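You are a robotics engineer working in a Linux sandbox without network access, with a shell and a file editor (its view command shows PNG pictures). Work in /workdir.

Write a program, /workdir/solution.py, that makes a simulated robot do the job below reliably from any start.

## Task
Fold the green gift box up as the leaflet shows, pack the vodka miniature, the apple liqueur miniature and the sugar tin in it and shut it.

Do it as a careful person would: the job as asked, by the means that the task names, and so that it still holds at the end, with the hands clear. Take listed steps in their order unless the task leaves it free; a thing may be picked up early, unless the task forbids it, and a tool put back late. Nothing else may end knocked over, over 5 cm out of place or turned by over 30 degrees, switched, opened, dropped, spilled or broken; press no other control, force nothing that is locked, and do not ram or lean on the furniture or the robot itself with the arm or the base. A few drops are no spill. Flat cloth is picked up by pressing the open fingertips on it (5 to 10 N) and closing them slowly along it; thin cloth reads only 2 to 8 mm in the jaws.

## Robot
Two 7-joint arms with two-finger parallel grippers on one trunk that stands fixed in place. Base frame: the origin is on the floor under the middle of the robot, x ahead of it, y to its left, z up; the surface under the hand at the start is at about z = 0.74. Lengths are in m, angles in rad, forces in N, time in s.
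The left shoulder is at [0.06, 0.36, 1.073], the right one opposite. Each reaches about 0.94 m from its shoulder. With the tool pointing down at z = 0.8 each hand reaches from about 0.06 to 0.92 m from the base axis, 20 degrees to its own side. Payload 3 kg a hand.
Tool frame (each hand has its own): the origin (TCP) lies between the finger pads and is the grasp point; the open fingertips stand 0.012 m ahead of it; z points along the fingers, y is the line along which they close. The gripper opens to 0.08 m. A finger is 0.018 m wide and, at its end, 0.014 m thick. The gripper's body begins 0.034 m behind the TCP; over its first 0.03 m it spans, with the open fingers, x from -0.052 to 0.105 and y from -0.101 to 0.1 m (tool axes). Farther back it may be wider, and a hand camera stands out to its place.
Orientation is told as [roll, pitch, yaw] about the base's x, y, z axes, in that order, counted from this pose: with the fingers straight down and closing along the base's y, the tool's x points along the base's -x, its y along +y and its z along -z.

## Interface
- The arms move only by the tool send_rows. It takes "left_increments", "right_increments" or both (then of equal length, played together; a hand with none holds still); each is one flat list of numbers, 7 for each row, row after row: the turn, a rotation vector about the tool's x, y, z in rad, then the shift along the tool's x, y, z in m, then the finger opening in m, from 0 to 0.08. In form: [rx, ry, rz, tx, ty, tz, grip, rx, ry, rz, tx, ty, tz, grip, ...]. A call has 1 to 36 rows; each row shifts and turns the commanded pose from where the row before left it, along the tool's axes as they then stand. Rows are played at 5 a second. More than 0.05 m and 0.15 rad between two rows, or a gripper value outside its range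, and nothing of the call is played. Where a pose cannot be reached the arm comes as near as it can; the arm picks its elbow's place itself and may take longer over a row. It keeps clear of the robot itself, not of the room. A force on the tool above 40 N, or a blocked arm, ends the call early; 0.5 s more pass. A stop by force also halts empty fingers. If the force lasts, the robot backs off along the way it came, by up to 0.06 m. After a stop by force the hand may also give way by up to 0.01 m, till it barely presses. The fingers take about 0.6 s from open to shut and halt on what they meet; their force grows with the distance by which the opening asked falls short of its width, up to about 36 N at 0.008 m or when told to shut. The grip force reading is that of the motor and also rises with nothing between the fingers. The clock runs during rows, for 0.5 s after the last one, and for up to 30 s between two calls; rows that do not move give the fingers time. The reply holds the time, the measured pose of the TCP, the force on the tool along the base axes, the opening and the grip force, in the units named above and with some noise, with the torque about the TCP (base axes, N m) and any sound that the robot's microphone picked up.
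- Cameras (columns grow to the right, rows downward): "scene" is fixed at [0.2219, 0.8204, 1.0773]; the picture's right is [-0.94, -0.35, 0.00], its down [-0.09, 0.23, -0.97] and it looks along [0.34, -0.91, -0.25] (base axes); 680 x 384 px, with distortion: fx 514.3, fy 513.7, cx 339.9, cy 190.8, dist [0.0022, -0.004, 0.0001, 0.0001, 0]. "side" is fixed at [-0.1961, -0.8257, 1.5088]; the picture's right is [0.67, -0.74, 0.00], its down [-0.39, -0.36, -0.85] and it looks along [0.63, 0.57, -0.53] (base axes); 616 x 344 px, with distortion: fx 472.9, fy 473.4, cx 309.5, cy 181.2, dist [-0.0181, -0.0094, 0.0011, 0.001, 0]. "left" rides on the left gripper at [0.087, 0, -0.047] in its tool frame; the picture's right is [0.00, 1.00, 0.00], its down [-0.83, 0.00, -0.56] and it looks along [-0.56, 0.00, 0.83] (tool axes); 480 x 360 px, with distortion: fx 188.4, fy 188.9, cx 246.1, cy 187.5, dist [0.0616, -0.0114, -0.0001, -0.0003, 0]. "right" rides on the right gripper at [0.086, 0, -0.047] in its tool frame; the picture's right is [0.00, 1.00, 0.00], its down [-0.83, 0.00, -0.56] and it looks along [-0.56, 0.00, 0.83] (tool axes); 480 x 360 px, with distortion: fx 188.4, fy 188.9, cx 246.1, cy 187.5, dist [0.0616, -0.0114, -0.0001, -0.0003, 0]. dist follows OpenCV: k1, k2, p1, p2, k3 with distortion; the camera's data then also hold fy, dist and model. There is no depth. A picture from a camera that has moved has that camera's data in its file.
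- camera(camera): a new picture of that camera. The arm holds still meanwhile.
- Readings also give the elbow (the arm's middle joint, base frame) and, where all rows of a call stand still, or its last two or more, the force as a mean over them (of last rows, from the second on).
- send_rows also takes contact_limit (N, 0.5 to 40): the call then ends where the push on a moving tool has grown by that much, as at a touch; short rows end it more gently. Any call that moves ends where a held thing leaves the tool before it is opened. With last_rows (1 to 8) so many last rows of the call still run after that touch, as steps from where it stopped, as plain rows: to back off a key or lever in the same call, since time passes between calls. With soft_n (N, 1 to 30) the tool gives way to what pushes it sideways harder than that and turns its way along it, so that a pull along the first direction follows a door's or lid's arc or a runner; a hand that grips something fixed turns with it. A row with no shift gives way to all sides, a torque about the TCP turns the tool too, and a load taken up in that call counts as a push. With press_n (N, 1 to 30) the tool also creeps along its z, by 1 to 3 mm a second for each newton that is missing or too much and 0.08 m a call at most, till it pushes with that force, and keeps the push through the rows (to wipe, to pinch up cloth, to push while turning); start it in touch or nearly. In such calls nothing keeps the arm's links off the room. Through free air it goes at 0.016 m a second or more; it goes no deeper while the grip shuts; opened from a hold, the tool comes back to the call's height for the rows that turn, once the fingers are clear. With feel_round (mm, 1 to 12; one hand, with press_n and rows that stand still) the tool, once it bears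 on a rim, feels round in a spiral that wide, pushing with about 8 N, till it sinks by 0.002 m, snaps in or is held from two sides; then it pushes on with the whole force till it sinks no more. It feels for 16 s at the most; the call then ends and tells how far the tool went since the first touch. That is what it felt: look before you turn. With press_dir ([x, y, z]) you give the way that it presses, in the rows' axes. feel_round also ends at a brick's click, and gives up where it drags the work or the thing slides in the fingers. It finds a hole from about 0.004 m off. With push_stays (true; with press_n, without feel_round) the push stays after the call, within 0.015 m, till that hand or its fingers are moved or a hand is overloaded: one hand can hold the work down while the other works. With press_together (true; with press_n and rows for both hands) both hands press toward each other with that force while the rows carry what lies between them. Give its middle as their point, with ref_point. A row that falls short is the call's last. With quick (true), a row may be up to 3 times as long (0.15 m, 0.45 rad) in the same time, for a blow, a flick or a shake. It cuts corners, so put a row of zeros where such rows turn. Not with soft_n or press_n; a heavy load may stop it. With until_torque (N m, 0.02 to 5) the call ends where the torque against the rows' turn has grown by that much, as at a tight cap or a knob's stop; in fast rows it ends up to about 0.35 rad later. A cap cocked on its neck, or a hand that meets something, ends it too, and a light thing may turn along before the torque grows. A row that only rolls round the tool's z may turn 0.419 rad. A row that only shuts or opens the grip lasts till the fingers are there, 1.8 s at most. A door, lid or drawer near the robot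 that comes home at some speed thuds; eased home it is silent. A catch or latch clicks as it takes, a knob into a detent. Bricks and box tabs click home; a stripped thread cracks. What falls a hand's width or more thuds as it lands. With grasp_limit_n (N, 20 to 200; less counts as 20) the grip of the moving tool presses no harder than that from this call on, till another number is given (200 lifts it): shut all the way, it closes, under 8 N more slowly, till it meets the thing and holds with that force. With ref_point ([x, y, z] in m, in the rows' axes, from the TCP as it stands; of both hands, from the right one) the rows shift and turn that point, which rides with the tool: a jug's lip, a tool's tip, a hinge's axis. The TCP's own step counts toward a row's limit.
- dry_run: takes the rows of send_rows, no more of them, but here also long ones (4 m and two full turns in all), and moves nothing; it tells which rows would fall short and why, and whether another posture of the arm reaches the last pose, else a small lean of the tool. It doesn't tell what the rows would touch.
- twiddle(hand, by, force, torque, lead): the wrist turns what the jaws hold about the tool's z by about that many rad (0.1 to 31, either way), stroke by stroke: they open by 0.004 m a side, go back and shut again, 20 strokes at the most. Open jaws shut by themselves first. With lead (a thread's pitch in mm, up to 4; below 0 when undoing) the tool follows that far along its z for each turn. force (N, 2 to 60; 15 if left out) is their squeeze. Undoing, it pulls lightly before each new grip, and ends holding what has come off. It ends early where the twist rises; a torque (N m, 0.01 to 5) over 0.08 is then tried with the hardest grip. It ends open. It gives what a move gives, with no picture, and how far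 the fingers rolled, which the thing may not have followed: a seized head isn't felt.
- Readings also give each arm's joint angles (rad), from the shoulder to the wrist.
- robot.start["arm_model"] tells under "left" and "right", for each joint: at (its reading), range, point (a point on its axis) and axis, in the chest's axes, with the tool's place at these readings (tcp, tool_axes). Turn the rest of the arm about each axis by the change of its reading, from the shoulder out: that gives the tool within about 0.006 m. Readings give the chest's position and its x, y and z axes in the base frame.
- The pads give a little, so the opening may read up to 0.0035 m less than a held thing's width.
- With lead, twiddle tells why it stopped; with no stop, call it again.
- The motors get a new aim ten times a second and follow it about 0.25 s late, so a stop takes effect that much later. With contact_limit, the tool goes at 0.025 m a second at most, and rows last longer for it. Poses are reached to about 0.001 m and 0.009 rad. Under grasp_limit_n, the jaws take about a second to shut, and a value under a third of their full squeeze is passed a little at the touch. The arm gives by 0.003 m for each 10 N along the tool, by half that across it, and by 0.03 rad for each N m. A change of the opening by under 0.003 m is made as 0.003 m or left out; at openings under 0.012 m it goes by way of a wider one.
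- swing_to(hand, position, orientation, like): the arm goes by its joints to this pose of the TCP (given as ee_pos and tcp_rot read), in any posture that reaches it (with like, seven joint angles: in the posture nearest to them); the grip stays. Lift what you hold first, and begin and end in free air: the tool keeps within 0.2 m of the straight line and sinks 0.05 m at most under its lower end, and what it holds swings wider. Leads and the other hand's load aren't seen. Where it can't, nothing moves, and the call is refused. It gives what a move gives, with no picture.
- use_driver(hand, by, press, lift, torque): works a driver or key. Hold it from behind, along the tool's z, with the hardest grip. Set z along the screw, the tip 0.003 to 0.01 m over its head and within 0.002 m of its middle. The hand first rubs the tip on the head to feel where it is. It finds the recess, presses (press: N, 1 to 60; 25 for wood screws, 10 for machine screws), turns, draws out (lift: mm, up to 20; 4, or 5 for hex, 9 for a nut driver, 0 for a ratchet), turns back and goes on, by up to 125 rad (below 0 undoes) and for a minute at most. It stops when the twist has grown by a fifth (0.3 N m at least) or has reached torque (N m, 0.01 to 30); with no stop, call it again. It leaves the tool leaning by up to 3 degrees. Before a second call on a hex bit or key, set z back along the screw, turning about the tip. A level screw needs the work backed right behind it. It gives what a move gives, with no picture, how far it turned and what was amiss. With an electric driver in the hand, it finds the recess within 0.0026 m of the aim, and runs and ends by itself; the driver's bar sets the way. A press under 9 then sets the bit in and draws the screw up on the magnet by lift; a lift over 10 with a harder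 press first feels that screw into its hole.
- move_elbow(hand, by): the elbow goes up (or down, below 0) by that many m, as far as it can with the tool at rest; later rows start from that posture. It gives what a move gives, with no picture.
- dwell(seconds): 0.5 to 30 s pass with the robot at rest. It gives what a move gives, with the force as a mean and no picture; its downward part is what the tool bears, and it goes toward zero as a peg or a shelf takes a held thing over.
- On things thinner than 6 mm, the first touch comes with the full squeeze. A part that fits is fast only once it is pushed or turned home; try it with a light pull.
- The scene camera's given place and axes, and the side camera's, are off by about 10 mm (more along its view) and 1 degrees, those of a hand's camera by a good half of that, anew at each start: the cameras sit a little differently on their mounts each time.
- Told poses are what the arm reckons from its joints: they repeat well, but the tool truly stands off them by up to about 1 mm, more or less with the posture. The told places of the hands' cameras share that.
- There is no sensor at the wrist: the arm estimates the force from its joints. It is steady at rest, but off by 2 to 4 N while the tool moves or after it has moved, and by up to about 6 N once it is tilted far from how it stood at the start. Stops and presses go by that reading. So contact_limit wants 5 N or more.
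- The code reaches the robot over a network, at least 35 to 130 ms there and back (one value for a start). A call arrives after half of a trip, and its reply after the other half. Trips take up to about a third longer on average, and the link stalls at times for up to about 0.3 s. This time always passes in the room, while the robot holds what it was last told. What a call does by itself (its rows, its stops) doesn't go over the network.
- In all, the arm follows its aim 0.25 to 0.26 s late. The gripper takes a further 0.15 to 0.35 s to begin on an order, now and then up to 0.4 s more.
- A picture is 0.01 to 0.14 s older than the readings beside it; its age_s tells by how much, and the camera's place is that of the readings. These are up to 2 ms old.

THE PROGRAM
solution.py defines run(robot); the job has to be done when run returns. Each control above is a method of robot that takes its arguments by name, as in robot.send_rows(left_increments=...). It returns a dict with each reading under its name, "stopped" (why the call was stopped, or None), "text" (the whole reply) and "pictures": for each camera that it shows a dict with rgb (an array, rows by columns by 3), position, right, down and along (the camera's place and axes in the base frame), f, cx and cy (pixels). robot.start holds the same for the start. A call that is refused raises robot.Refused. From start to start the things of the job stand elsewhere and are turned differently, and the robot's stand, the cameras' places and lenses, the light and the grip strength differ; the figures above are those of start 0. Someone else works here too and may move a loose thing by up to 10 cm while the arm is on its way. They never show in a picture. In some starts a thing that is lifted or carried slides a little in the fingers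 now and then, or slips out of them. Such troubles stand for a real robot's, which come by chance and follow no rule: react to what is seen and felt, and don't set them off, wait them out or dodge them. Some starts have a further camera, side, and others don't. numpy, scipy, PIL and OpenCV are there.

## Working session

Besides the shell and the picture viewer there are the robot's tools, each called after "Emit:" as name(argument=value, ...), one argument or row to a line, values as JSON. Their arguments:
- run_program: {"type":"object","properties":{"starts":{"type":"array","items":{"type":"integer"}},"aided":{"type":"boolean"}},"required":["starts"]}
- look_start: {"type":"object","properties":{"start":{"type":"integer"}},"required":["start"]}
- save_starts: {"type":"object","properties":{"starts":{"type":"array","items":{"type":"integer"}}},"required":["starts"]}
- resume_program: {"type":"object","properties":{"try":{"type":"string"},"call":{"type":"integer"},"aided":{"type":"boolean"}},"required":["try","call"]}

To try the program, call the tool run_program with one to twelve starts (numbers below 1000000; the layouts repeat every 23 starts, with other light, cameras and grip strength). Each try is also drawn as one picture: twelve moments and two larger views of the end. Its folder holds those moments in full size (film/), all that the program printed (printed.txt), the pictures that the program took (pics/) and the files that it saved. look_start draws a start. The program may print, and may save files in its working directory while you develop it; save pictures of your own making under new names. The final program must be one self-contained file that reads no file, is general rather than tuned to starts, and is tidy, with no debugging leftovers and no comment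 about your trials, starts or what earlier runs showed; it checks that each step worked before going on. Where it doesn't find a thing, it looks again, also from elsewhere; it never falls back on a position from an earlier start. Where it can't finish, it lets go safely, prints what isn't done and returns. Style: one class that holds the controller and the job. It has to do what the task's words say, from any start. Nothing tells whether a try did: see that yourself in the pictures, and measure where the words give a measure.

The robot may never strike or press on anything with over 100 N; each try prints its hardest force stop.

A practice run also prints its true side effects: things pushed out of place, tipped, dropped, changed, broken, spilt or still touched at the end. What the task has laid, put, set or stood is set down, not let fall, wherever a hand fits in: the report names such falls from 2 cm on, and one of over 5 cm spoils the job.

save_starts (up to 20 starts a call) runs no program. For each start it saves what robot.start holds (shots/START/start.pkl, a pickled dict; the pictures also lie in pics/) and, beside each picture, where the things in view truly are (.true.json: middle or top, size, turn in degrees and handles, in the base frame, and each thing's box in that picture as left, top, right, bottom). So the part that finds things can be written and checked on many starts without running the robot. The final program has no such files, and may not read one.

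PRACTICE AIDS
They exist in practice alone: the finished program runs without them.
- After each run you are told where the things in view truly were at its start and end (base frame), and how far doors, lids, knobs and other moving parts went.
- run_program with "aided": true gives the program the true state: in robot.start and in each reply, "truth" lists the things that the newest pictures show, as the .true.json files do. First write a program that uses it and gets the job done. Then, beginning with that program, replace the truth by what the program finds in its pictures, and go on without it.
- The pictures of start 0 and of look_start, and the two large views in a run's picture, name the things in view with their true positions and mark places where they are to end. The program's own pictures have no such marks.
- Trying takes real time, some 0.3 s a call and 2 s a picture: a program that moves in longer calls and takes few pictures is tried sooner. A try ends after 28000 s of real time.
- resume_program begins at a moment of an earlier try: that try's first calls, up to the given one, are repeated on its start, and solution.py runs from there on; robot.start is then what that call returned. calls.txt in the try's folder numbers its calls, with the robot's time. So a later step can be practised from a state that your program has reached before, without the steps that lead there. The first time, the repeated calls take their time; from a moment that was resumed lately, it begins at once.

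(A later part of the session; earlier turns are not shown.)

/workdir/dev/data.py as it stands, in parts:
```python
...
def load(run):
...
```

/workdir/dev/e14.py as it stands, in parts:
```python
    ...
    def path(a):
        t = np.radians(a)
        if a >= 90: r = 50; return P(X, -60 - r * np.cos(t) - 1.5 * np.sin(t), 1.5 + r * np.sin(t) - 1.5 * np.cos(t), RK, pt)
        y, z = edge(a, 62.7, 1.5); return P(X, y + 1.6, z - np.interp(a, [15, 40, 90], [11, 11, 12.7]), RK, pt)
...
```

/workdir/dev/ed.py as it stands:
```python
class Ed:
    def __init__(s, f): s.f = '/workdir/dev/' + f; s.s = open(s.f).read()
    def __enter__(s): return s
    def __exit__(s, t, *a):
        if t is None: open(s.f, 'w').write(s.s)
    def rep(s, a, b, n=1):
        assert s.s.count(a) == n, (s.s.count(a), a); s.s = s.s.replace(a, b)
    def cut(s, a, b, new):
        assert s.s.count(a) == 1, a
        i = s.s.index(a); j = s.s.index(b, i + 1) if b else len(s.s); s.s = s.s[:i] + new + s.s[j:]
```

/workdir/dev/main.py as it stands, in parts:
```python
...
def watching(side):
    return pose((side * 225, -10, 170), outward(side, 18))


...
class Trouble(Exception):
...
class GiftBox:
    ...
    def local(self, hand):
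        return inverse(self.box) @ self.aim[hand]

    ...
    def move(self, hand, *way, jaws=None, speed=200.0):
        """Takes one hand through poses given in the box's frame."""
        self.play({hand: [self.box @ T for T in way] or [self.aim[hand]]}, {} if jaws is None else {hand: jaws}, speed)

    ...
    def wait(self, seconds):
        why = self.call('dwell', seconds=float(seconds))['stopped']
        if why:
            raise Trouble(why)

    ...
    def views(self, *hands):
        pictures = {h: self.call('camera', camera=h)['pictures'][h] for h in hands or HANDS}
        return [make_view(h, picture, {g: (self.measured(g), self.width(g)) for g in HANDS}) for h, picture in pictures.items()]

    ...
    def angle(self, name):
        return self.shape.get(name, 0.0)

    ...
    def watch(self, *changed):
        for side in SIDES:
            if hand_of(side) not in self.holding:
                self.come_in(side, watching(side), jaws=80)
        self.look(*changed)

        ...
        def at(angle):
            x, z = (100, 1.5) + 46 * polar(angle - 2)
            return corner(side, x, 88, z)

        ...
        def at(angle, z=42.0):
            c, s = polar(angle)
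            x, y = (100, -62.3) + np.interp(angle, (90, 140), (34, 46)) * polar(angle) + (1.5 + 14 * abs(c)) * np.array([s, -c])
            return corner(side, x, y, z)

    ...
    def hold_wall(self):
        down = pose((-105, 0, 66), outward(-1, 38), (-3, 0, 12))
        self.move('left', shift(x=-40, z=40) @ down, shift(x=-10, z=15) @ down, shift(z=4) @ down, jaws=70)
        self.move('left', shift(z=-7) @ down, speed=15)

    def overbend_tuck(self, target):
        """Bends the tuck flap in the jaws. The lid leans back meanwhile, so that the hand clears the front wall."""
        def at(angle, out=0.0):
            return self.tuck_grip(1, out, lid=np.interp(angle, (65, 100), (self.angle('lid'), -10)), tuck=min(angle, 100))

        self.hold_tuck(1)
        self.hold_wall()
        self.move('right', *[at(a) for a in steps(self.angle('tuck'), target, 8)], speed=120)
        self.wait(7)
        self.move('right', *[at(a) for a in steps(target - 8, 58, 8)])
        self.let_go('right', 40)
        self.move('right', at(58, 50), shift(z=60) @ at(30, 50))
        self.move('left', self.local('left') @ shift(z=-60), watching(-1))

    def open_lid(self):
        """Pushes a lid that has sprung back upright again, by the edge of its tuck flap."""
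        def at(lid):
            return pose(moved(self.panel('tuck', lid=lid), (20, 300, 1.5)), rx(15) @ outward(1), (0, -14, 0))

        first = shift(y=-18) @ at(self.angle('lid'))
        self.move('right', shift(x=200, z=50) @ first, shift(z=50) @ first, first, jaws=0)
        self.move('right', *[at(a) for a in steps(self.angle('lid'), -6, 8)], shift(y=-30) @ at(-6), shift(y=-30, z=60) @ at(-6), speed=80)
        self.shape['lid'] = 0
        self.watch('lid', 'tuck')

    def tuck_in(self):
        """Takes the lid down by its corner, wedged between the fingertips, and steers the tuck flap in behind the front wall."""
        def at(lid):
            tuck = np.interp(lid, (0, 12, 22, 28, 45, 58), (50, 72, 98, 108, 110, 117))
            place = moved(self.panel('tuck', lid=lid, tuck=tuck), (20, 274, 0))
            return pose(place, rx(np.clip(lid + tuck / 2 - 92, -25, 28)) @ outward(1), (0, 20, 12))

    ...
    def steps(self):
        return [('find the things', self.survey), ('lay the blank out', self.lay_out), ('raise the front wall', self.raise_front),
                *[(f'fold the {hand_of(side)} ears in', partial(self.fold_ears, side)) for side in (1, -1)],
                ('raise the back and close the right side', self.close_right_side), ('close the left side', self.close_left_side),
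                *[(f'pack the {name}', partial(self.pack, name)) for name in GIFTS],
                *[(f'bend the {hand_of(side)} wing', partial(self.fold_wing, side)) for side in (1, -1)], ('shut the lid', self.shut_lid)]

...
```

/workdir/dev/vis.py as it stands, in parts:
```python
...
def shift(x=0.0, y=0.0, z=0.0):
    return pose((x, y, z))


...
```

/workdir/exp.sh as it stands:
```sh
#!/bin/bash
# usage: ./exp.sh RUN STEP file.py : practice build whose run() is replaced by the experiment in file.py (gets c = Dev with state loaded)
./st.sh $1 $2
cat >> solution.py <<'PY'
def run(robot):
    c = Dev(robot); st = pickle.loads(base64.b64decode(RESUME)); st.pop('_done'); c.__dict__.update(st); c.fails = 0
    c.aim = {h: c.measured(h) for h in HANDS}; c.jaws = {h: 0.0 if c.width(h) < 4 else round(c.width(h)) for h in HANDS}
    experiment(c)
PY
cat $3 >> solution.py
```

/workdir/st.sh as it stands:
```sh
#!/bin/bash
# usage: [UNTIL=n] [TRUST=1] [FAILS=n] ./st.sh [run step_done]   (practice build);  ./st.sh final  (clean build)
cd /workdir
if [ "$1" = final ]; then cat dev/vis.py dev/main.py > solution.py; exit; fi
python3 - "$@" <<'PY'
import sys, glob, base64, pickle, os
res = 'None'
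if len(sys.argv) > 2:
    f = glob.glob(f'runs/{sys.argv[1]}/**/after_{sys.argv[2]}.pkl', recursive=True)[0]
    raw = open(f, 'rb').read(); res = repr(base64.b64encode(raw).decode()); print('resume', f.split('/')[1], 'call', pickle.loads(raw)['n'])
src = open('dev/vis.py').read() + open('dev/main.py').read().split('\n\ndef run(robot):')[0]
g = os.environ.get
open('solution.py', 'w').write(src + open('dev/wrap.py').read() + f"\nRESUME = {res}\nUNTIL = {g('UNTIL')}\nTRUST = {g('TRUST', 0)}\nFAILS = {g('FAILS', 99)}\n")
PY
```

```bash
cd /workdir; sed -n 300,580p dev/vis.py; cat dev/y5.py dev/y6.py
```

```text
        poses = [placed(other) for other in nudged]
        rows = []
        for view in views:
            panel, local, pixel, normal, backed, size = edges_in(view, shape)
            if len(panel):
                slopes = [((project(view, eye_of(view, other), np.einsum('nij,nj->ni', P[panel, :3, :3], local) + P[panel, :3, 3]) - pixel) * normal).sum(1) / 0.05
                          for other, P in zip(nudged, poses)]
                rows.append((np.array(slopes).T, *find_edges(view, pixel, normal, backed, reach), size, backed))
        if not rows:
            return Fit(shape, 0.0, 0.0)
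        slopes, offset, clear, size, backed = (np.concatenate(column) for column in zip(*rows))
        step = np.zeros(len(keys))
        for scale in np.geomspace(reach, max(reach / 8, 0.4), 8):
            weight = 0.5 * clear * size / (1 + ((offset - slopes @ step) / (1.5 * scale)) ** 2) ** 2 / scale ** 2
            normal_matrix = slopes.T @ (slopes * weight[:, None]) + np.diag(firmness)
            step = np.linalg.solve(normal_matrix, slopes.T @ (weight * offset) - firmness * [shape.get(k, 0) - guess.get(k, 0) for k in keys])
        shape.update({k: shape.get(k, 0) + d for k, d in zip(keys, step)})
    found = size * ((clear > 0.3) & (np.abs(offset - slopes @ step) < 1.5))
    return Fit(shape, found[~backed].sum() / (size[~backed].sum() + 5), found @ np.where(backed, 0.7, 2) - size @ np.where(backed, 0.2, 1))


def make_view(name, picture, hands):
    rgb = np.asarray(picture['rgb'], np.float32)
    axes = Rotation.from_matrix(np.array([picture[k] for k in ('right', 'down', 'along')]).T).as_matrix()
    return {'name': name, 'hands': hands, 'rgb': rgb, 'green': cv2.GaussianBlur(rgb @ np.float32([-0.5, 1, -0.5]), (0, 0), 0.6),
            'pose': pose(np.array(picture['position']) * 1e3, axes), 'dist': picture.get('dist', (0, 0)),
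            'focal': (picture['f'], picture.get('fy', picture['f'])), 'centre': (picture['cx'], picture['cy'])}


def climb(score, starts, strides, rounds=5):
    """Pattern search from each start. Returns the highest score and where it is."""
    peaks = []
    for best in np.array(starts, float):
        top, halved = score(best), 0
        while halved < rounds:
            moves = np.diag(strides) / 2 ** halved
            value, trial = max(((score(t), t) for t in np.r_[best + moves, best - moves]), key=lambda pair: pair[0])
            top, best, halved = (value, trial, halved) if value > top else (top, best, halved + 1)
        peaks.append((top, best))
    return max(peaks, key=lambda pair: pair[0])


def silhouette(size, polygons):
    mask = np.zeros(size, np.uint8)
    for polygon in polygons:
        cv2.fillPoly(mask, [np.int32(np.clip(polygon, -2000, 2000) * 16)], 1, shift=4)
    return mask


def is_green(view):
    return view['green'] > 0.2 * view['rgb'][..., 1] + 3


def ground(view, eye, z=0.0):
    """For each block of 4 by 4 pixels, where its ray meets this height above the table, and whether it gets there past the hands."""
    rows, columns = (n // 4 for n in view['green'].shape)
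    flat = bent = (np.indices((rows, columns))[::-1].reshape(2, -1).T * 4 + 1.5 - view['centre']) / view['focal']
    for _ in range(3):
        r2 = (flat ** 2).sum(-1, keepdims=True)
        flat = bent / (1 + view['dist'][0] * r2 + view['dist'][1] * r2 ** 2)
    rays = at_height(flat, 1) @ eye[:3, :3].T
    points = eye[:3, 3] + rays * (TABLE + z - eye[2, 3]) / np.minimum(rays[:, 2:], -0.05)
    return points.reshape(rows, columns, 3), ~behind_hands(view, eye, points).reshape(rows, columns)


def blocks(mask):
    return cv2.resize(np.float32(mask), None, fx=0.25, fy=0.25, interpolation=cv2.INTER_AREA)


def outlines_of(shape):
    return [moved(T, at_height(PANELS[name][3], 1.5)) for name, T in panel_poses(shape).items()]


def search(views, shape, outlines, masks, xs, yaws, penalty=1.0):
    """The place and turn on the table at which these outlines cover the views' masks best."""
    points, cuts = np.concatenate(outlines), np.cumsum([len(o) for o in outlines])[:-1]
    eyes = [eye_of(view, shape) for view in views]
    gains = [blocks(mask) - penalty * blocks(~mask) * ground(view, eye)[1] for view, eye, mask in zip(views, eyes, masks)]

    def score(place):
        world = moved(on_table(*place), points)
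        return sum((silhouette(gain.shape, np.split((project(view, eye, world) - 1.5) / 4, cuts)) * gain).sum()
                   for view, eye, gain in zip(views, eyes, gains))

    starts = [max(((x, y, yaw) for x in xs for y in range(-360, 450, 60)), key=score) for yaw in yaws]
    return climb(score, starts, (32, 32, 12))[1]


def search_box(views, shape, yaws=range(-270, 90, 30)):
    place = search(views, shape, outlines_of(shape), [is_green(view) for view in views], range(300, 750, 80), yaws)
    return dict(shape, **dict(zip(PLACE, place)))


def track(views, shape, loose, changed):
    """Follows the box and its loose creases to where the views show them. The changed creases may stand at any angle."""
    def best(fits):
        return max(fits, key=lambda other: other.merit)

    def follow(guess):
        result = fit(views, guess, doubt)
        for name in changed:
            rival = best(fit(views, {**result.shape, name: angle}, {name: 10}, (6, 3, 2)) for angle in range(-6, 110, 12))
            if rival.merit > result.merit + 3:
                result = best(fit(views, {**start, **{k: rival.shape[k] for k in changed}}, doubt, (5, 3, 2, 2)) for start in (guess, rival.shape))
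        return result

    doubt = dict(x=10, y=10, yaw=3, **{name: 8 if name in changed else 2 for name in loose})
    near = follow(shape)
    return near if near.share > 0.6 else best([near, follow(search_box(views, shape, shape['yaw'] + np.array([-25, 0, 25])))])


# ---------------------------------------------------------------------- seeing the table and the gifts

def find_table(views, shape):
    """The table's frame: the origin at its near right corner, x away from the robot, y along its front edge."""
    eyes = [eye_of(view, shape) for view in views]
    lights = [np.where(ground(view, eye)[1].repeat(4, 0).repeat(4, 1) & ~is_green(view), np.log(view['rgb'].mean(-1) + 10), np.float32('nan'))
              for view, eye in zip(views, eyes)]

    def best_edge(frame, offsets, span):
        points = moved(frame, np.stack(np.broadcast_arrays(offsets[:, None], span, 0), -1))
        rises = 0
        for view, eye, light in zip(views, eyes, lights):
            pixels = project(view, eye, points)
            values = np.where(in_frame(view, pixels), sample(light, pixels), np.nan)
            rises = rises + np.nansum(np.clip(values[3:] - values[:-3], -0.6, 0.6), axis=1)
        return rises.max(), frame @ shift(x=(offsets[3:] + offsets[:-3])[rises.argmax()] / 2)

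    fronts = [best_edge(on_table(0, 0, yaw), np.arange(130, 560, 4), np.arange(-600, 700, 10)) for yaw in steps(-30, 30, 0.5)]
    front = max(fronts, key=lambda pair: pair[0])[1]
    return best_edge(front @ pose((0, 0, 0), rz(90)), np.arange(-800, 100, 4), np.arange(-300, 0, 5))[1] @ pose((0, 0, 0), rz(-90))


def table_colour(view, shape, table):
    points, clear = ground(view, eye_of(view, shape))
    x, y, _ = np.moveaxis(moved(inverse(table), points), -1, 0)
    return np.median(view['rgb'][2::4, 2::4][clear & (x > 20) & (x < 450) & (y > 20) & (blocks(is_green(view)) == 0)], axis=0)


def tinted(view, white, hues, saturation):
    hue, strength, value = cv2.split(cv2.cvtColor(cv2.GaussianBlur(view['rgb'], (0, 0), 0.7) / np.float32(white), cv2.COLOR_RGB2HSV))
    return (hue > hues[0]) & (hue < hues[1]) & (strength > saturation) & (value * strength * white.mean() > 14)


SHEET = pose((0, 0, 0), rz(-90) @ rx(70))


def find_leaflet(views, shape, whites):
    """The leaflet's frame, from its nine green drawings: the origin in the middle of its front foot, x toward its back."""
    rows = ((54, 52), (146, 28), (236, 42))
    drawings = [moved(SHEET @ shift(u, v), at_height(both([(half, -30), (half, 30)]), 0)) for u in (-137, 0, 137) for v, half in rows]
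    masks = []
    for view in views:
        card = silhouette(view['green'].shape, [project(view, eye_of(view, shape), moved(placed(shape)[0], o)) for o in outlines_of(shape)])
        masks.append(tinted(view, whites[view['name']], (100, 170), 0.13) & (cv2.dilate(card, np.ones((7, 7))) == 0))
    return on_table(*search(views, shape, drawings, masks, range(640, 1000, 25), range(-40, 41, 8), 0.3))


def prism(outline, low, high):
    return np.r_[at_height(outline, low), at_height(outline, high)]


Form = namedtuple('Form', 'body label solid yaws width grips')
Gift = namedtuple('Gift', 'form hues saturation slot')
FLASK = prism(both([(21, -48), (21, 17), (16, 24), (7, 31)]), 1.5, 18.5)
DRUM = prism(23.5 * polar(np.arange(0, 360, 20)).T, 0, 19)
BOTTLE = Form(FLASK, at_height(both([(18, -37), (18, 8.5)]), 20), prism(both([(7, -48), (21, -48), (21, -26), (21, -4), (21, 17), (8, 48)]), 0, 20),
              range(0, 360, 45), 41.6, [pose((0, -6, 18), rz(yaw) @ DOWN) for yaw in (90, -90)])
TIN = Form(DRUM, DRUM[18:] * (0.85, 0.85, 1), DRUM, [0], 45.2, [pose((0, 0, 23), rz(yaw) @ DOWN) for yaw in range(0, 360, 15)])
GIFTS = {'vodka miniature': Gift(BOTTLE, (190, 235), 0.3, -1), 'apple liqueur miniature': Gift(BOTTLE, (70, 112), 0.45, 1),
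         'sugar tin': Gift(TIN, (25, 55), 0.38, 0)}


def fit_gift(gift, views, shape, whites, posed, starts, strides):
    """The pose posed(*values) in which the gift covers its colour best, or None if no view shows enough of it there."""
    eyes, gains = [eye_of(view, shape) for view in views], []
    for view, eye in zip(views, eyes):
        points, clear = ground(view, eye, posed(*starts[0])[2, 3] - TABLE + 15)
        for j, P in enumerate(placed(shape)):
            met, gap = crossing(j, P, eye, points)
            clear &= ~(met & (gap < 0))
        gains.append(np.where(tinted(view, whites[view['name']], gift.hues, gift.saturation), 1, -0.5 * clear.repeat(4, 0).repeat(4, 1)))

    def covered(values):
        T = posed(*values)
        for view, eye, gain in zip(views, eyes, gains):
            body = silhouette(gain.shape, [cv2.convexHull(np.float32(project(view, eye, moved(T, gift.form.body))))[:, 0]])
            label = silhouette(gain.shape, [project(view, eye, moved(T, gift.form.label))])
            yield gain[body > label], (gain[label > 0] > 0).sum()

    best = climb(lambda values: sum(plain.sum() + on_label for plain, on_label in covered(values)), starts, strides)[1]
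    return posed(*best) if any((plain > 0).sum() > 0.3 * len(plain) + 12 for plain, _ in covered(best)) else None


def find_gift(gift, views, shape, table, whites, z=0.0):
    """The pose of a gift that lies at this height above the table, or None."""
    spots = []
    for view in views:
        points = ground(view, eye_of(view, shape), z + 12)[0][blocks(tinted(view, whites[view['name']], gift.hues, gift.saturation)) > 0.4]
        x, y, _ = moved(inverse(table), points).T
        spots += list(points[(x > -20) & (x < 700) & (y > -20) & (y < 1300), :2])
    if len(spots) < 4:
        return None
    spots = np.array(spots[::len(spots) // 500 + 1])
    near = np.linalg.norm(spots[:, None] - spots, axis=2) < np.ptp(gift.form.body[:, 1])
    middle = spots[near[near.sum(1).argmax()]].mean(0)
    centred = shift(y=-(gift.form.body[:, 1].max() + gift.form.body[:, 1].min()) / 2, z=z)
    starts = [(*middle, yaw) for yaw in gift.form.yaws]
    return fit_gift(gift, views, shape, whites, lambda *place: on_table(*place) @ centred, starts, (8, 8, 16 if len(starts) > 1 else 0))


# ---------------------------------------------------------------------- making room

HUB = shift(y=46)
SHOULDERS = {'left': np.array([60, 360, 1073]), 'right': np.array([60, -360, 1073])}
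STAND = np.array([(165, y, TABLE) for y in range(-500, 500, 20)])
TENT = np.array([(x, y, 275 - 2.75 * abs(x - 100)) for x in steps(0, 200, 8) for y in steps(-212, 212, 18)])
TENT_FOOT = TENT[(TENT[:, 0] == 0) | (np.abs(TENT[:, 1]) == 212)]
GAP_MAP = 2 * cv2.distanceTransform(1 - silhouette((400, 400), [(np.array(p[3]) - HUB[:2, 3]) / 2 + 200 for p in PANELS.values()]), cv2.DIST_L2, 5)


def gaps(places, points):
    """How near the flat blank comes to these points with its hub at each of these places."""
    c, s = polar(places[:, 2])[..., None]
    dx, dy = np.moveaxis(points[:, :2] - places[:, None, :2], -1, 0)
    row, column = np.clip(np.array([c * dy - s * dx, c * dx + s * dy]) / 2 + 200.5, 0, 399).astype(int)
    return GAP_MAP[row, column].min(1)


def along_route(route):
    return np.concatenate([np.linspace(a, b, int(np.abs((b - a) / (10, 10, 2)).max()) + 2) for a, b in zip(route, route[1:])])


def plan_route(start, table, leaflet, gifts):
    """The places of the hub on the way to where both arms work well, and the gifts that lie in that way."""
    room = np.r_[STAND, moved(leaflet, TENT_FOOT)]
    solids = {name: moved(T, GIFTS[name].form.solid) for name, T in gifts.items()}

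    def overhang(places, points):
        corners = np.array([moved(inverse(table) @ on_table(*place), points) for place in places])
        return np.maximum(-corners[..., :2].min((1, 2)), 0)

    def bother(name):
        return 4 if GIFTS[name].slot else 1

    goals = np.array([(x, y, yaw) for x in range(420, 580, 8) for y in range(-60, 240, 10) for yaw in (-93, -90, -87, -84)], float)
    cost = (((goals - (510, 50, -89)) / (60, 90, 8)) ** 2).sum(1) + np.linalg.norm(goals[:, :2] - start[:2], axis=1) / 200
    cost += np.maximum(20 - gaps(goals, room), 0) ** 2 / 20 + overhang(goals, at_height(both([(200, -135), (200, 0)]), 0))
    for side in SIDES:
        wrists = np.array([moved(on_table(*place), (side * 200, -140, 0)) for place in goals]) - SHOULDERS[hand_of(side)]
        cost += np.maximum(300 - np.hypot(wrists[:, 0], wrists[:, 1]), 0) / 8
    goal = goals[np.argmin(cost + sum(bother(name) * (gaps(goals, solid) < 40) for name, solid in solids.items()))]

    def in_the_way(places):
        spaces = {name: gaps(places, solid) for name, solid in solids.items()}
        return [name for name, space in spaces.items() if space[1:].min() <= np.clip(space[0] - 3, 0, 10) or space[-1] < 40]

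    def effort(route):
        places = along_route(route)
        space = gaps(places, room)
        return (sum(map(bother, in_the_way(places))) + max(min(space[0], 15) - space.min(), 0) + overhang(route[1:], DRUM * 5).max()
                + np.linalg.norm(np.diff(route[:, :2], axis=0), axis=1).sum() / 400 + len(route) / 10)

    pivots = [start[:2] + (x, y) for x in range(-120, 121, 20) for y in range(-100, 261, 20)]
    start = np.r_[start[:2], goal[2] + wrap(start[2] - goal[2])]
    route = min([np.array([start, goal])] + [np.array([start, (*p, start[2]), (*p, goal[2]), goal]) for p in pivots if p[1] < 260], key=effort)
    return route, in_the_way(along_route(route))


def clearance(T, width, points):
    local = moved(inverse(T), points)
    return min(np.maximum(low - local, local - high).max(1).min() for low, high in hand_parts(width))


def strain(hand, T):
    """How far this pose lies outside what the arm reaches with ease, in mm and degrees."""
    x, y, z = moved(T, (0, 0, -207)) - SHOULDERS[hand]
    yaw = yaw_of(T @ pose((0, 0, 0), DOWN)) * (1 if hand == 'right' else -1)
    return max(305 - np.hypot(x, y), np.hypot(np.hypot(x, y) - 88, z) - 700, -60 - yaw, yaw - 170, 0)
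def experiment(c):
    def show(t):
        c.call('camera', camera='scene'); s = c.true_shape(); d = inverse(c.box) @ on_table(s['x'], s['y'], s['yaw'])
        print(t, {SHORT[k]: s[k] for k in ('back', 'front', 'lid', 'tuck', 'left wing', 'right wing') if k in s}, d[:2, 3], round(yaw_of(d), 1), np.round(c.box[:3, :3].T @ c.state['right_ft_force']), c.clicks)
    def on_tuck(lid, tuck):
        place = moved(panel_poses({'back': 88, 'lid': lid, 'tuck': tuck})['tuck'], (20, 274, 0))
        return pose(place, rx(np.clip(lid + tuck / 2 - 92, -25, 28)) @ outward(1), (0, 20, 12))
    def on_lid(lid, tilt, width):
        return pose(moved(panel_poses({'back': 88, 'lid': lid})['lid'], (20, 212, 0)), rx(tilt) @ outward(1), (0, -width / 2, 12))
    c.clicks = 0; c.call('camera', camera='scene'); c.shape.update(c.true_shape()); show('start')
    c.move('right', shift(z=60) @ on_tuck(0, 50), on_tuck(0, 50), jaws=40)
    for a in steps(5, 71, 6):
        c.move('right', on_tuck(a, np.interp(a, (0, 12, 22, 28, 35), (50, 72, 98, 108, 112))), speed=70)
        if a > 20: show(a)
    c.move('right', *[on_lid(71, 28 - 4 * i, 40 + 5 * i) for i in range(1, 5)], jaws=[45, 50, 55, 60], speed=50); show('over')
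    for a in (78, 85, 91, 94.5):
        c.move('right', on_lid(a, 12, 60), speed=25); show(a)
    c.play({'right': [shift(z=120) @ c.aim['right']]}); show('up'); c.wait(5); show('5s')
def experiment(c):
    c.holding = {}; c.call('camera', camera='scene'); c.shape.update({'back': 91, 'lid': 90, 'tuck': 89, 'left wing': 91, 'right wing': 91, 'front': 90}, **{k: v for k, v in c.true_shape().items() if k in PLACE})
    for h in HANDS: c.shape.update({h + ' wall': 90, h + ' top': 82, h + ' inner': 98, h + ' back ear': 90, h + ' front ear': 90})
    c.loose = ['front', 'back', 'left wing', 'right wing']
    try: print(c.attempt(*c.steps()[-1]))
    except StopIteration: pass
    c.wait(30)
```

```bash
cd /workdir; cut -c1-230 runs/066_start20/log.txt; ls runs/066_start20 runs | tail -30; df -h /workdir | tail -1
```

```text
#200 shut_lid/watch/come_in l [-289  -10  170] w=69.9 F=[0 0 0] r [ 20 -69 190] w=59.5 F=[2 1 0] 
#201 watch/come_in/swing l [-290   -9  170] w=69.9 F=[0 0 0] r [ 20 -69 190] w=59.5 F=[0 1 1] 
#202 shut_lid/watch/come_in l [-225  -10  170] w=80.0 F=[0 0 0] r [ 20 -69 190] w=59.5 F=[1 1 0] 
#203 shut_lid/watch/come_in l [-225  -10  170] w=80.0 F=[0 0 0] r [290 -10 190] w=59.5 F=[-1  0  2] 
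#204 watch/come_in/swing l [-225  -10  170] w=80.0 F=[ 0 -1  0] r [290 -10 170] w=59.5 F=[-1  1  2] 
#205 shut_lid/watch/come_in l [-225  -10  170] w=80.0 F=[ 0 -1  0] r [225 -10 170] w=79.4 F=[4 0 2] 
#207 LOOK shut_lid/watch/look 0.79 1.2s d=[-0.2 -0.3 -0.2] tuck=44.5-0.0 lid=48.7-0.5 rw=94.4-3.6
#208 shut_lid/open_lid l [-225  -10  170] w=80.0 F=[ 1 -1  0] r [  20 -118  134] w=0.0 F=[0 0 3] 
#209 shut_lid/open_lid l [-225  -10  170] w=80.0 F=[ 0 -2  0] r [ 20  -9 283] w=0.0 F=[1 1 0] 
#210 open_lid/watch/come_in l [-290  -10  170] w=80.0 F=[ 0 -1  0] r [ 20  -9 283] w=0.0 F=[0 0 1] 
#211 watch/come_in/swing l [-290  -10  170] w=80.0 F=[ 0 -2  0] r [ 20  -9 283] w=0.0 F=[0 0 1] 
#212 open_lid/watch/come_in l [-225  -10  170] w=80.0 F=[-1  0 -1] r [ 20  -9 283] w=0.0 F=[-1  2  2] 
#213 open_lid/watch/come_in l [-225  -10  170] w=80.0 F=[-1  0  0] r [290  -9 283] w=0.0 F=[ 0 -1  1] 
#214 watch/come_in/swing l [-225  -10  170] w=80.0 F=[-1  0  0] r [290 -10 170] w=0.0 F=[0 0 0] 
#215 open_lid/watch/come_in l [-225  -10  170] w=80.0 F=[0 0 0] r [226  -9 171] w=80.0 F=[3 2 0] 
#217 LOOK open_lid/watch/look 0.68 2.5s d=[-0.2 -1.1  0.1] tuck=43.8+0.7 lid=38.7-0.1 rw=94.4-3.7
#218 shut_lid/tuck_in/hold_wall l [-115    0   77] w=69.9 F=[ 0  0 -1] r [225 -27 170] w=80.0 F=[0 2 2] 
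#219 shut_lid/tuck_in/hold_wall l [-114    0   73] w=69.9 F=[-2 -2 15] r [225 -27 170] w=80.0 F=[-1  2  2] 
#220 shut_lid/tuck_in l [-114    0   72] w=69.9 F=[-1 -3 14] r [ 20  65 267] w=40.1 F=[ 2  1 -1] 
#222 LOOK shut_lid/tuck_in/look 0.65 0.1s d=[ 0.1 -1.  -0.3] rw=94.4-3.6
#223 shut_lid/tuck_in l [-115   -1   72] w=69.9 F=[-1 -3 14] r [ 20 -36 105] w=40.3 F=[-2 -1  4] 
#224 shut_lid/tuck_in l [-115   -1   72] w=69.7 F=[-1 -3 14] r [ 20 -37  95] w=39.7 F=[-1 -1  8] 
#225 shut_lid/tuck_in l [-115   -1   72] w=69.7 F=[-1 -3 14] r [ 20 -52 100] w=59.7 F=[0 0 1] 
#226 shut_lid l [-115   -1   72] w=69.7 F=[-1 -2 14] r [ 20 -57  74] w=59.9 F=[ 4 -3 18] 
#227 shut_lid/wait l [-115   -1   72] w=69.7 F=[-1 -2 14] r [ 20 -57  74] w=59.9 F=[ 3 -3 16] 
#228 shut_lid l [-152   -2  114] w=69.9 F=[ 2 -1 -1] r [ 20 -58 188] w=59.7 F=[1 0 0] 
#229 shut_lid/wait l [-152   -1  114] w=69.9 F=[ 2 -1 -2] r [ 20 -58 188] w=59.7 F=[1 0 0] 
#230 shut_lid/watch/come_in l [-290   -1  170] w=69.9 F=[0 0 0] r [ 20 -58 188] w=59.7 F=[1 2 3] 
#231 watch/come_in/swing l [-290  -10  170] w=69.9 F=[ 0 -1 -1] r [ 20 -58 188] w=59.7 F=[1 2 4] 
#232 shut_lid/watch/come_in l [-225  -10  170] w=80.0 F=[ 0 -1 -1] r [ 20 -58 188] w=59.7 F=[0 2 2] 
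#233 shut_lid/watch/come_in l [-225  -10  170] w=80.0 F=[ 1 -1 -1] r [291 -10 188] w=59.7 F=[-1  1  1] 
#234 watch/come_in/swing l [-225  -10  170] w=80.0 F=[ 0 -1 -1] r [290 -10 170] w=59.7 F=[0 1 3] 
#235 shut_lid/watch/come_in l [-225  -10  170] w=80.0 F=[ 0 -1  0] r [225 -10 170] w=79.6 F=[3 1 1] 
#237 LOOK shut_lid/watch/look 0.83 1.1s d=[-0.5 -0.4 -0.3] tuck=47.3-0.1 lid=54.5-0.3 rw=94.4-3.6
#238 back_off/back_off l [-225   -8  170] w=80.0 F=[ 1 -1 -1] r [244 -13 227] w=79.6 F=[1 0 0] 
#239 back_off/back_off l [-243   -8  227] w=80.0 F=[ 1  0 -2] r [244 -13 227] w=79.6 F=[ 2 -1  1] 
#240 shut_lid/watch/come_in l [-290   -8  227] w=80.0 F=[ 0 -1 -1] r [244 -13 227] w=79.6 F=[2 2 0] 
#241 watch/come_in/swing l [-290  -10  170] w=80.0 F=[ 0 -1  0] r [244 -13 227] w=79.6 F=[2 2 0] 
#242 shut_lid/watch/come_in l [-225  -10  170] w=80.0 F=[ 1  0 -1] r [244 -13 227] w=79.6 F=[0 3 0] 
#243 shut_lid/watch/come_in l [-225  -10  170] w=80.0 F=[ 1  0 -1] r [289 -10 227] w=79.6 F=[1 0 2] 
#244 watch/come_in/swing l [-225  -10  170] w=80.0 F=[ 1  0 -1] r [290 -10 170] w=79.6 F=[-1  1  3] 
#245 shut_lid/watch/come_in l [-225  -10  170] w=80.0 F=[ 1  0 -2] r [225 -10 170] w=79.6 F=[3 1 1] 
#247 LOOK shut_lid/watch/look 0.80 0.9s d=[-0.1 -0.2 -0.4] tuck=47.3-0.1 lid=54.5-0.6 rw=94.4-3.5
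#248 shut_lid/open_lid l [-225  -11  170] w=80.0 F=[ 1  1 -2] r [  20 -125  116] w=0.0 F=[-1  1  4] 
#249 shut_lid/open_lid l [-225  -11  170] w=80.0 F=[ 0  0 -2] r [ 21 -13 281] w=0.0 F=[-1  0  0] 
#250 open_lid/watch/come_in l [-290  -11  170] w=80.0 F=[ 0  0 -1] r [ 20 -13 281] w=0.0 F=[-2  0  0] 
#251 watch/come_in/swing l [-290  -10  170] w=80.0 F=[-1  0 -1] r [ 20 -13 281] w=0.0 F=[-1 -1  0] 
#252 open_lid/watch/come_in l [-225  -10  170] w=80.0 F=[0 0 0] r [ 20 -13 281] w=0.0 F=[-1  1  1] 
#253 open_lid/watch/come_in l [-225  -10  170] w=80.0 F=[0 0 0] r [290 -10 282] w=0.0 F=[-3 -1  0] 
#254 watch/come_in/swing l [-225  -10  170] w=80.0 F=[ 0 -1  0] r [290 -10 170] w=0.0 F=[0 1 1] 
#255 open_lid/watch/come_in l [-225  -10  170] w=80.0 F=[ 0 -1  0] r [226 -10 170] w=80.0 F=[2 2 2] 
#257 LOOK open_lid/watch/look 0.77 2.2s d=[-0.1 -0.1  0.1] tuck=45.0-0.3 lid=43.8-0.4 rw=94.4-3.7
#258 shut_lid/tuck_in/hold_wall l [-115    0   78] w=69.9 F=[-2  1  0] r [225 -33 170] w=80.0 F=[0 0 0] 
#259 shut_lid/tuck_in/hold_wall l [-115    0   72] w=69.9 F=[-2 -2 14] r [225 -33 170] w=80.0 F=[0 0 0] 
#260 shut_lid/tuck_in l [-115    0   72] w=69.9 F=[-1 -1 14] r [ 21  64 267] w=39.9 F=[3 2 1] 
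#262 LOOK shut_lid/tuck_in/look 0.63 0.1s d=[ 0.7 -1.   0.3] rw=94.4-3.7
#263 shut_lid/tuck_in l [-116    0   72] w=69.9 F=[-1 -1 14] r [ 20 -34 105] w=40.1 F=[1 0 3] 
#264 shut_lid/tuck_in l [-116    0   72] w=69.9 F=[-1 -1 13] r [ 20 -36  96] w=39.5 F=[-2 -2 10] 
#265 shut_lid/tuck_in l [-116    0   72] w=69.9 F=[-1 -1 14] r [ 20 -52 100] w=60.4 F=[-1  2  1] 
#266 shut_lid l [-116    0   72] w=69.9 F=[-1  0 13] r [ 20 -57  74] w=60.4 F=[ 3 -2 17] 
#267 shut_lid/wait l [-116    0   72] w=69.9 F=[-1  0 13] r [ 20 -57  73] w=60.4 F=[ 3 -2 16] 
#268 shut_lid l [-152    0  114] w=69.9 F=[ 0  0 -1] r [ 20 -57 188] w=60.4 F=[-1  0  0] 
#269 shut_lid/wait l [-152    0  114] w=69.9 F=[ 0  0 -1] r [ 20 -57 188] w=60.4 F=[-1  1  0] 
#270 shut_lid/watch/come_in l [-290    1  170] w=69.9 F=[ 1 -1  1] r [ 20 -57 188] w=60.4 F=[0 1 1] 
#271 watch/come_in/swing l [-290  -10  170] w=69.9 F=[0 0 0] r [ 21 -57 188] w=60.4 F=[0 1 1] 
#272 shut_lid/watch/come_in l [-225  -10  170] w=80.0 F=[0 0 0] r [ 20 -57 188] w=60.4 F=[0 0 1] 
#273 shut_lid/watch/come_in l [-225  -10  170] w=80.0 F=[1 0 0] r [290  -9 188] w=60.4 F=[-3  0  2] 
#274 watch/come_in/swing l [-225  -10  170] w=80.0 F=[0 0 0] r [291 -10 170] w=60.4 F=[-1  2  1] 
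#275 shut_lid/watch/come_in l [-225  -10  170] w=80.0 F=[1 0 0] r [225 -10 170] w=80.0 F=[3 1 1] 
#277 LOOK shut_lid/watch/look 0.86 1.2s d=[ 0.4  0.3 -0.3] F=91.1+5.2 tuck=47.2-0.1 lid=54.7-0.7 rw=94.3-3.2
#281 wait l [-224  -11  170] w=80.0 F=[1 0 0] r [227 -10 170] w=80.0 F=[3 1 1] 
058_start26
058_start39
058_start42
058_start43
058_start44
058_start46
058_start5
059_start15
059_start22
060_start15
061_start11
061_start20
061_start22
061_start3
061_start5
062_start5
063_start5
064_start20
065_start20
066_start20

runs/066_start20:
calls.txt
film
film.png
log.txt
pics
printed.txt
solution.py
views.pkl
/dev/vda        252G  2.2G   79G   3% /
```

```bash
cd /workdir; cat dev/data.py | head -60; python3 - <<'E'
import sys; sys.path.insert(0,'dev')
import pickle
f=open('runs/066_start20/views.pkl','rb')
while True:
    try: v=pickle.load(f)
    except EOFError: break
    t=v['truth']; b=t['green gift box']
    print(v['n'],v['camera'],v['by'],b['centre'],b['yaw'],{k:t[k]['now'] for k in ('lid','tuck flap','back wall','front wall','left lid wing','right lid wing') if k in t})
E
```

```text
import sys, glob, json, pickle, cv2, numpy as np
sys.path.insert(0, '/workdir/dev')
from vis import *
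def mine(k):
    for a, b in (('front wall', 'front'), ('back wall', 'back'), ('tuck flap', 'tuck'), ('outer wall', 'wall'), ('wall top', 'top'), ('inner wall', 'inner'), ('lid wing', 'wing')): k = k.replace(a, b)
    return k
def true_box(t):
    b = t['green gift box']; c = np.array(b['centre']); yaw = b['yaw']; num = []
    for k, off in (('tuck flap', 90), ('lid', 90), ('back wall', 90), ('left inner wall', 180), ('right inner wall', 0), ('left wall top', 180), ('right wall top', 0), ('left outer wall', 180), ('right outer wall', 0), ('front wall', -90)):
        if k in t and 'pivot' in t[k] and t[k].get('at') == b.get('at'):
            v = np.array(t[k]['pivot']) - c
            d = (np.degrees(np.arctan2(v[1], v[0])) - off - yaw + 180) % 360 - 180
            if abs(d) < 1 and np.linalg.norm(v) > 0.1: num.append(d)
    if num: yaw += np.mean(num)
    return pose([c[0] * 1e3, c[1] * 1e3, TABLE], rz(yaw))
def picture(f):
    p = {k: np.array(v) if isinstance(v, list) else v for k, v in json.load(open(f[:-4] + '.json')).items()}
    p['rgb'] = cv2.imread(f)[..., ::-1].copy(); return p
def load(run):
    d = glob.glob(f'/workdir/runs/{run}')[0]; out = []
    with open(glob.glob(d + '/**/views.pkl', recursive=True)[0], 'rb') as f:
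        while True:
            try: out.append(pickle.load(f))
            except EOFError: break
    fs = [f for f in sorted(glob.glob(d + '/pics/*.png'), key=lambda f: int(f.split('/')[-1].split('_')[0])) if '/000_' not in f][-len(out):]
    for o, f in zip(out, fs):
        assert o['camera'] in f.split('/')[-1]
        o['file'] = f
        if 'green gift box' in o['truth']: o['true'] = true_box(o['truth']); o['folds'] = {mine(k): v['now'] for k, v in o['truth'].items() if 'now' in v}
    return out
def hands_of(st):
    return {h: (pose(np.array(st[h + '_ee_pos']) * 1e3, Rotation.from_euler('xyz', st[h + '_tcp_rot']).as_matrix() @ DOWN), st[h + '_grip_width'] * 1e3) for h in HANDS}
def view(o): return make_view(o['camera'], picture(o['file']), hands_of(o['state']))
def shape_of(o):
    T = o['true']; return dict(o['folds'], x=T[0, 3], y=T[1, 3], yaw=np.degrees(np.arctan2(T[1, 0], T[0, 0])))
def draw(v, shape, z=2):
    im = cv2.resize(np.clip(v['rgb'][..., ::-1], 0, 255).astype('u1'), None, fx=z, fy=z, interpolation=cv2.INTER_CUBIC)
    panel, local, pixel, normal, backed, size = edges_in(v, shape)
    if not len(panel): return im
    off, clear = find_edges(v, pixel, normal, backed, 2)
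    for p, n, b, o, c in zip(pixel, normal, backed, off, clear):
        q = (p + .5) * z - .5; good = c > .3 and abs(o) < 1.5
        cv2.line(im, tuple((q * 16).astype(int)), tuple(((q + 3 * n) * 16).astype(int)), ((0, 255, 255) if not b else (255, 255, 0)) if good else ((0, 0, 255) if not b else (255, 0, 255)), 1, cv2.LINE_AA, 4)
    return im
import os
RUN58 = (26, 43, 42, 11, 5, 46, 39, 44)
ITEMS = {'vodka': 'vodka miniature', 'apple': 'apple liqueur miniature', 'tin': 'sugar tin'}
def mounts(run):
    f = f'/tmp/mounts_{run}.pkl'
    if os.path.exists(f): return pickle.load(open(f, 'rb'))
    O = load(run); V = [view(o) for o in O if o['tag'] in ('over', 'cal')]
    s = search_box(V[:2], {})
    doubt = dict(x=30, y=30, yaw=5, **{k: (6 if i < 3 else 0.7) for h in HANDS for i, k in enumerate(MOUNTS[h])})
    s, share, sd = fit(V, s, doubt, (16, 12, 8, 5, 3, 2, 2))
    t = shape_of(O[4]); print(run, round(share, 2), [round(float(wrap(s[k] - t[k])), 2) for k in PLACE], [np.round([s[k] for k in MOUNTS[h]], 1) for h in HANDS])
    pickle.dump(s, open(f, 'wb')); return s
199 scene  [0.514, 0.036, 0.741] -81.0 {'lid': 48.7, 'tuck flap': 44.5, 'back wall': -0.0, 'front wall': 90.7, 'left lid wing': 96.3, 'right lid wing': 94.4}
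206 left shut_lid/watch/look [0.514, 0.036, 0.741] -81.0 {'lid': 48.7, 'tuck flap': 44.5, 'back wall': -0.0, 'front wall': 90.7, 'left lid wing': 96.3, 'right lid wing': 94.4}
207 right shut_lid/watch/look [0.514, 0.036, 0.741] -81.0 {'lid': 48.7, 'tuck flap': 44.5, 'back wall': 91.2, 'front wall': 90.7, 'left lid wing': 96.3, 'right lid wing': 94.4}
216 left open_lid/watch/look [0.533, 0.039, 0.741] -82.0 {'lid': 38.7, 'tuck flap': 43.8, 'back wall': 91.2, 'front wall': 90.7, 'left lid wing': 96.3, 'right lid wing': 94.4}
217 right open_lid/watch/look [0.533, 0.039, 0.741] -82.0 {'lid': 38.7, 'tuck flap': 43.8, 'back wall': 91.2, 'front wall': 90.7, 'left lid wing': 96.3, 'right lid wing': 94.4}
221 left shut_lid/tuck_in/look [0.533, 0.038, 0.741] -82.0 {'lid': 38.7, 'tuck flap': 43.8, 'back wall': 89.7, 'front wall': 90.6, 'left lid wing': 96.3, 'right lid wing': 94.4}
222 right shut_lid/tuck_in/look [0.533, 0.038, 0.741] -82.0 {'lid': 38.7, 'tuck flap': 43.8, 'back wall': 89.7, 'front wall': 90.6, 'left lid wing': 96.3, 'right lid wing': 94.4}
236 left shut_lid/watch/look [0.534, 0.038, 0.741] -81.0 {'lid': 54.5, 'tuck flap': 47.3, 'back wall': 89.7, 'front wall': 91.1, 'left lid wing': 96.3, 'right lid wing': 94.4}
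237 right shut_lid/watch/look [0.534, 0.038, 0.741] -81.0 {'lid': 54.5, 'tuck flap': 47.3, 'back wall': 91.2, 'front wall': 91.1, 'left lid wing': 96.3, 'right lid wing': 94.4}
246 left shut_lid/watch/look [0.534, 0.038, 0.741] -81.0 {'lid': 54.5, 'tuck flap': 47.3, 'back wall': 91.2, 'front wall': 91.1, 'left lid wing': 96.3, 'right lid wing': 94.4}
247 right shut_lid/watch/look [0.534, 0.038, 0.741] -81.0 {'lid': 54.5, 'tuck flap': 47.3, 'back wall': 91.2, 'front wall': 91.1, 'left lid wing': 96.3, 'right lid wing': 94.4}
256 left open_lid/watch/look [0.556, 0.041, 0.741] -81.0 {'lid': 43.8, 'tuck flap': 45.0, 'back wall': 91.2, 'front wall': 91.1, 'left lid wing': 96.3, 'right lid wing': 94.4}
257 right open_lid/watch/look [0.556, 0.041, 0.741] -81.0 {'lid': 43.8, 'tuck flap': 45.0, 'back wall': 91.2, 'front wall': 91.1, 'left lid wing': 96.3, 'right lid wing': 94.4}
261 left shut_lid/tuck_in/look [0.556, 0.041, 0.741] -81.0 {'lid': 43.8, 'tuck flap': 45.0, 'back wall': 89.5, 'front wall': 90.7, 'left lid wing': 96.3, 'right lid wing': 94.4}
262 right shut_lid/tuck_in/look [0.556, 0.041, 0.741] -81.0 {'lid': 43.8, 'tuck flap': 45.0, 'back wall': 89.5, 'front wall': 90.7, 'left lid wing': 96.3, 'right lid wing': 94.4}
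276 left shut_lid/watch/look [0.556, 0.041, 0.741] -81.0 {'lid': 54.7, 'tuck flap': 47.2, 'back wall': 89.5, 'front wall': 91.1, 'left lid wing': 96.3, 'right lid wing': 94.3}
277 right shut_lid/watch/look [0.556, 0.041, 0.741] -81.0 {'lid': 54.7, 'tuck flap': 47.2, 'back wall': 91.2, 'front wall': 91.1, 'left lid wing': 96.3, 'right lid wing': 94.3}
278 scene back_off [0.556, 0.041, 0.741] -81.0 {'lid': 54.7, 'tuck flap': 47.2, 'back wall': 91.2, 'front wall': 91.1, 'left lid wing': 96.3, 'right lid wing': 94.3}
279 left back_off [0.556, 0.041, 0.741] -81.0 {'lid': 54.7, 'tuck flap': 47.2, 'back wall': 91.2, 'front wall': 91.1, 'left lid wing': 96.3, 'right lid wing': 94.3}
280 right back_off [0.556, 0.041, 0.741] -81.0 {'lid': 54.7, 'tuck flap': 47.2, 'back wall': 91.2, 'front wall': 91.1, 'left lid wing': 96.3, 'right lid wing': 94.3}
```

View /workdir/runs/066_start20/film.png

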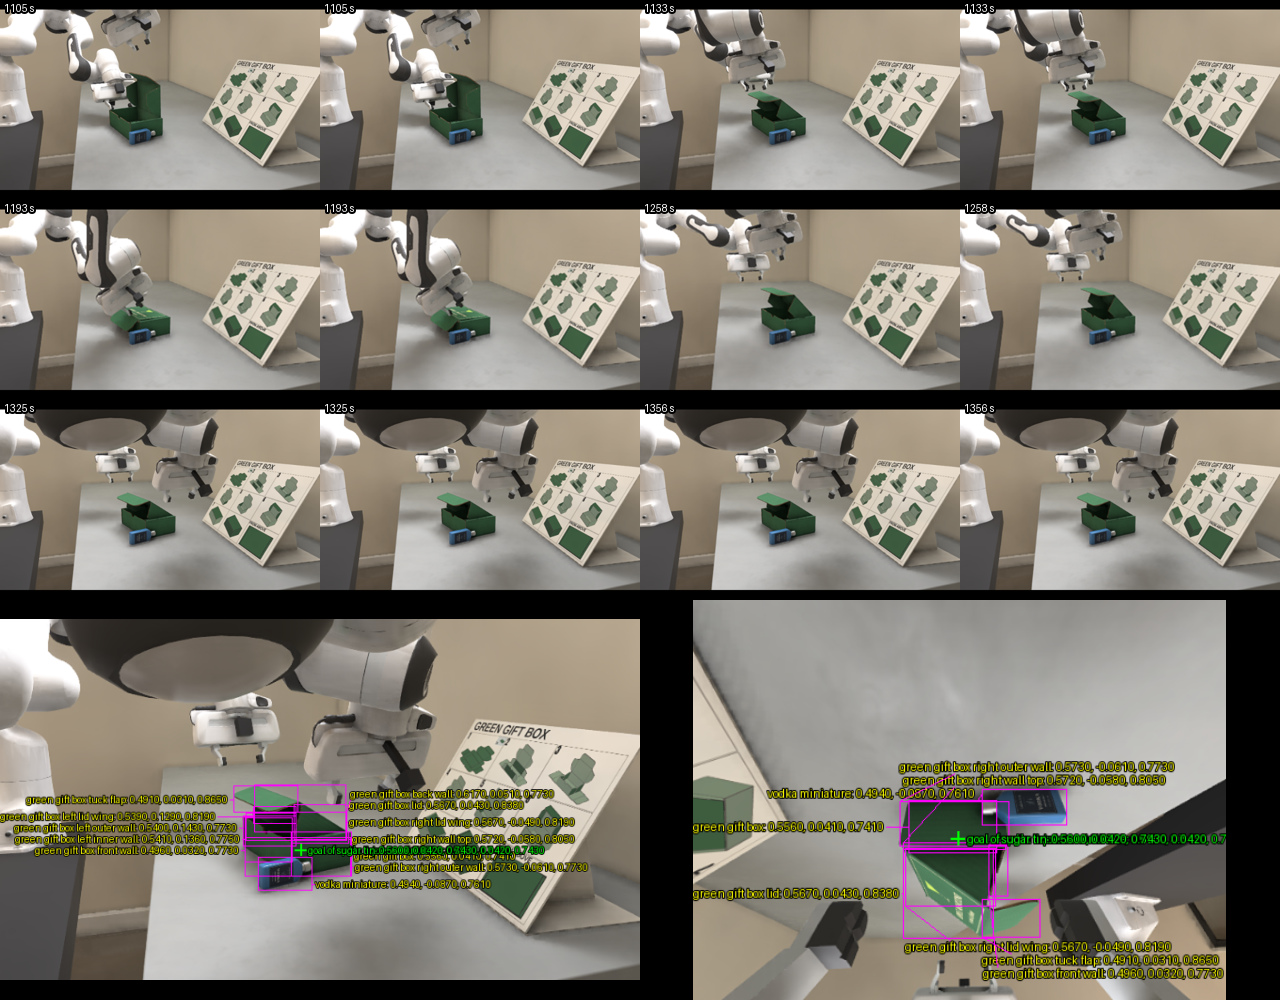

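```bash
cd /workdir
cd dev; python3 - <<'E'
from ed import Ed
with Ed('main.py') as e:
    e.rep("""        first = shift(y=-18) @ at(self.angle('lid'))
        self.move('right', shift(x=200, z=50) @ first, shift(z=50) @ first, first, jaws=0)
        self.move('right', *[at(a) for a in steps(self.angle('lid'), -6, 8)], shift(y=-30) @ at(-6), shift(y=-30, z=60) @ at(-6), speed=80)
        self.shape['lid'] = 0
        self.watch('lid', 'tuck')
""","""        first = shift(y=-18) @ at(self.angle('lid'))
        self.hold_wall()
        self.move('right', shift(x=200, z=50) @ first, shift(z=50) @ first, first, jaws=0)
        self.move('right', *[at(a) for a in steps(self.angle('lid'), -14, 8)], speed=60)
        self.wait(7)
        self.move('right', shift(y=-30) @ at(-14), shift(y=-30, z=60) @ at(-14))
        self.leave_wall()
        self.shape['lid'] = 0
        self.watch('lid', 'tuck')
        if self.angle('lid') > 20:
            raise Trouble('the lid does not stand open')
""")
    e.rep("""        self.move('left', self.local('left') @ shift(z=-60), watching(-1))
""","""        self.leave_wall()
""")
    e.rep("""    def overbend_tuck(self, target):""","""    def leave_wall(self):
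        self.move('left', self.local('left') @ shift(z=-60), watching(-1))

    def overbend_tuck(self, target):""")
E
cd ..; FAILS=1 ./exp.sh 061_start20 4 dev/y6.py
```

```text
resume 061_start20 call 198
```

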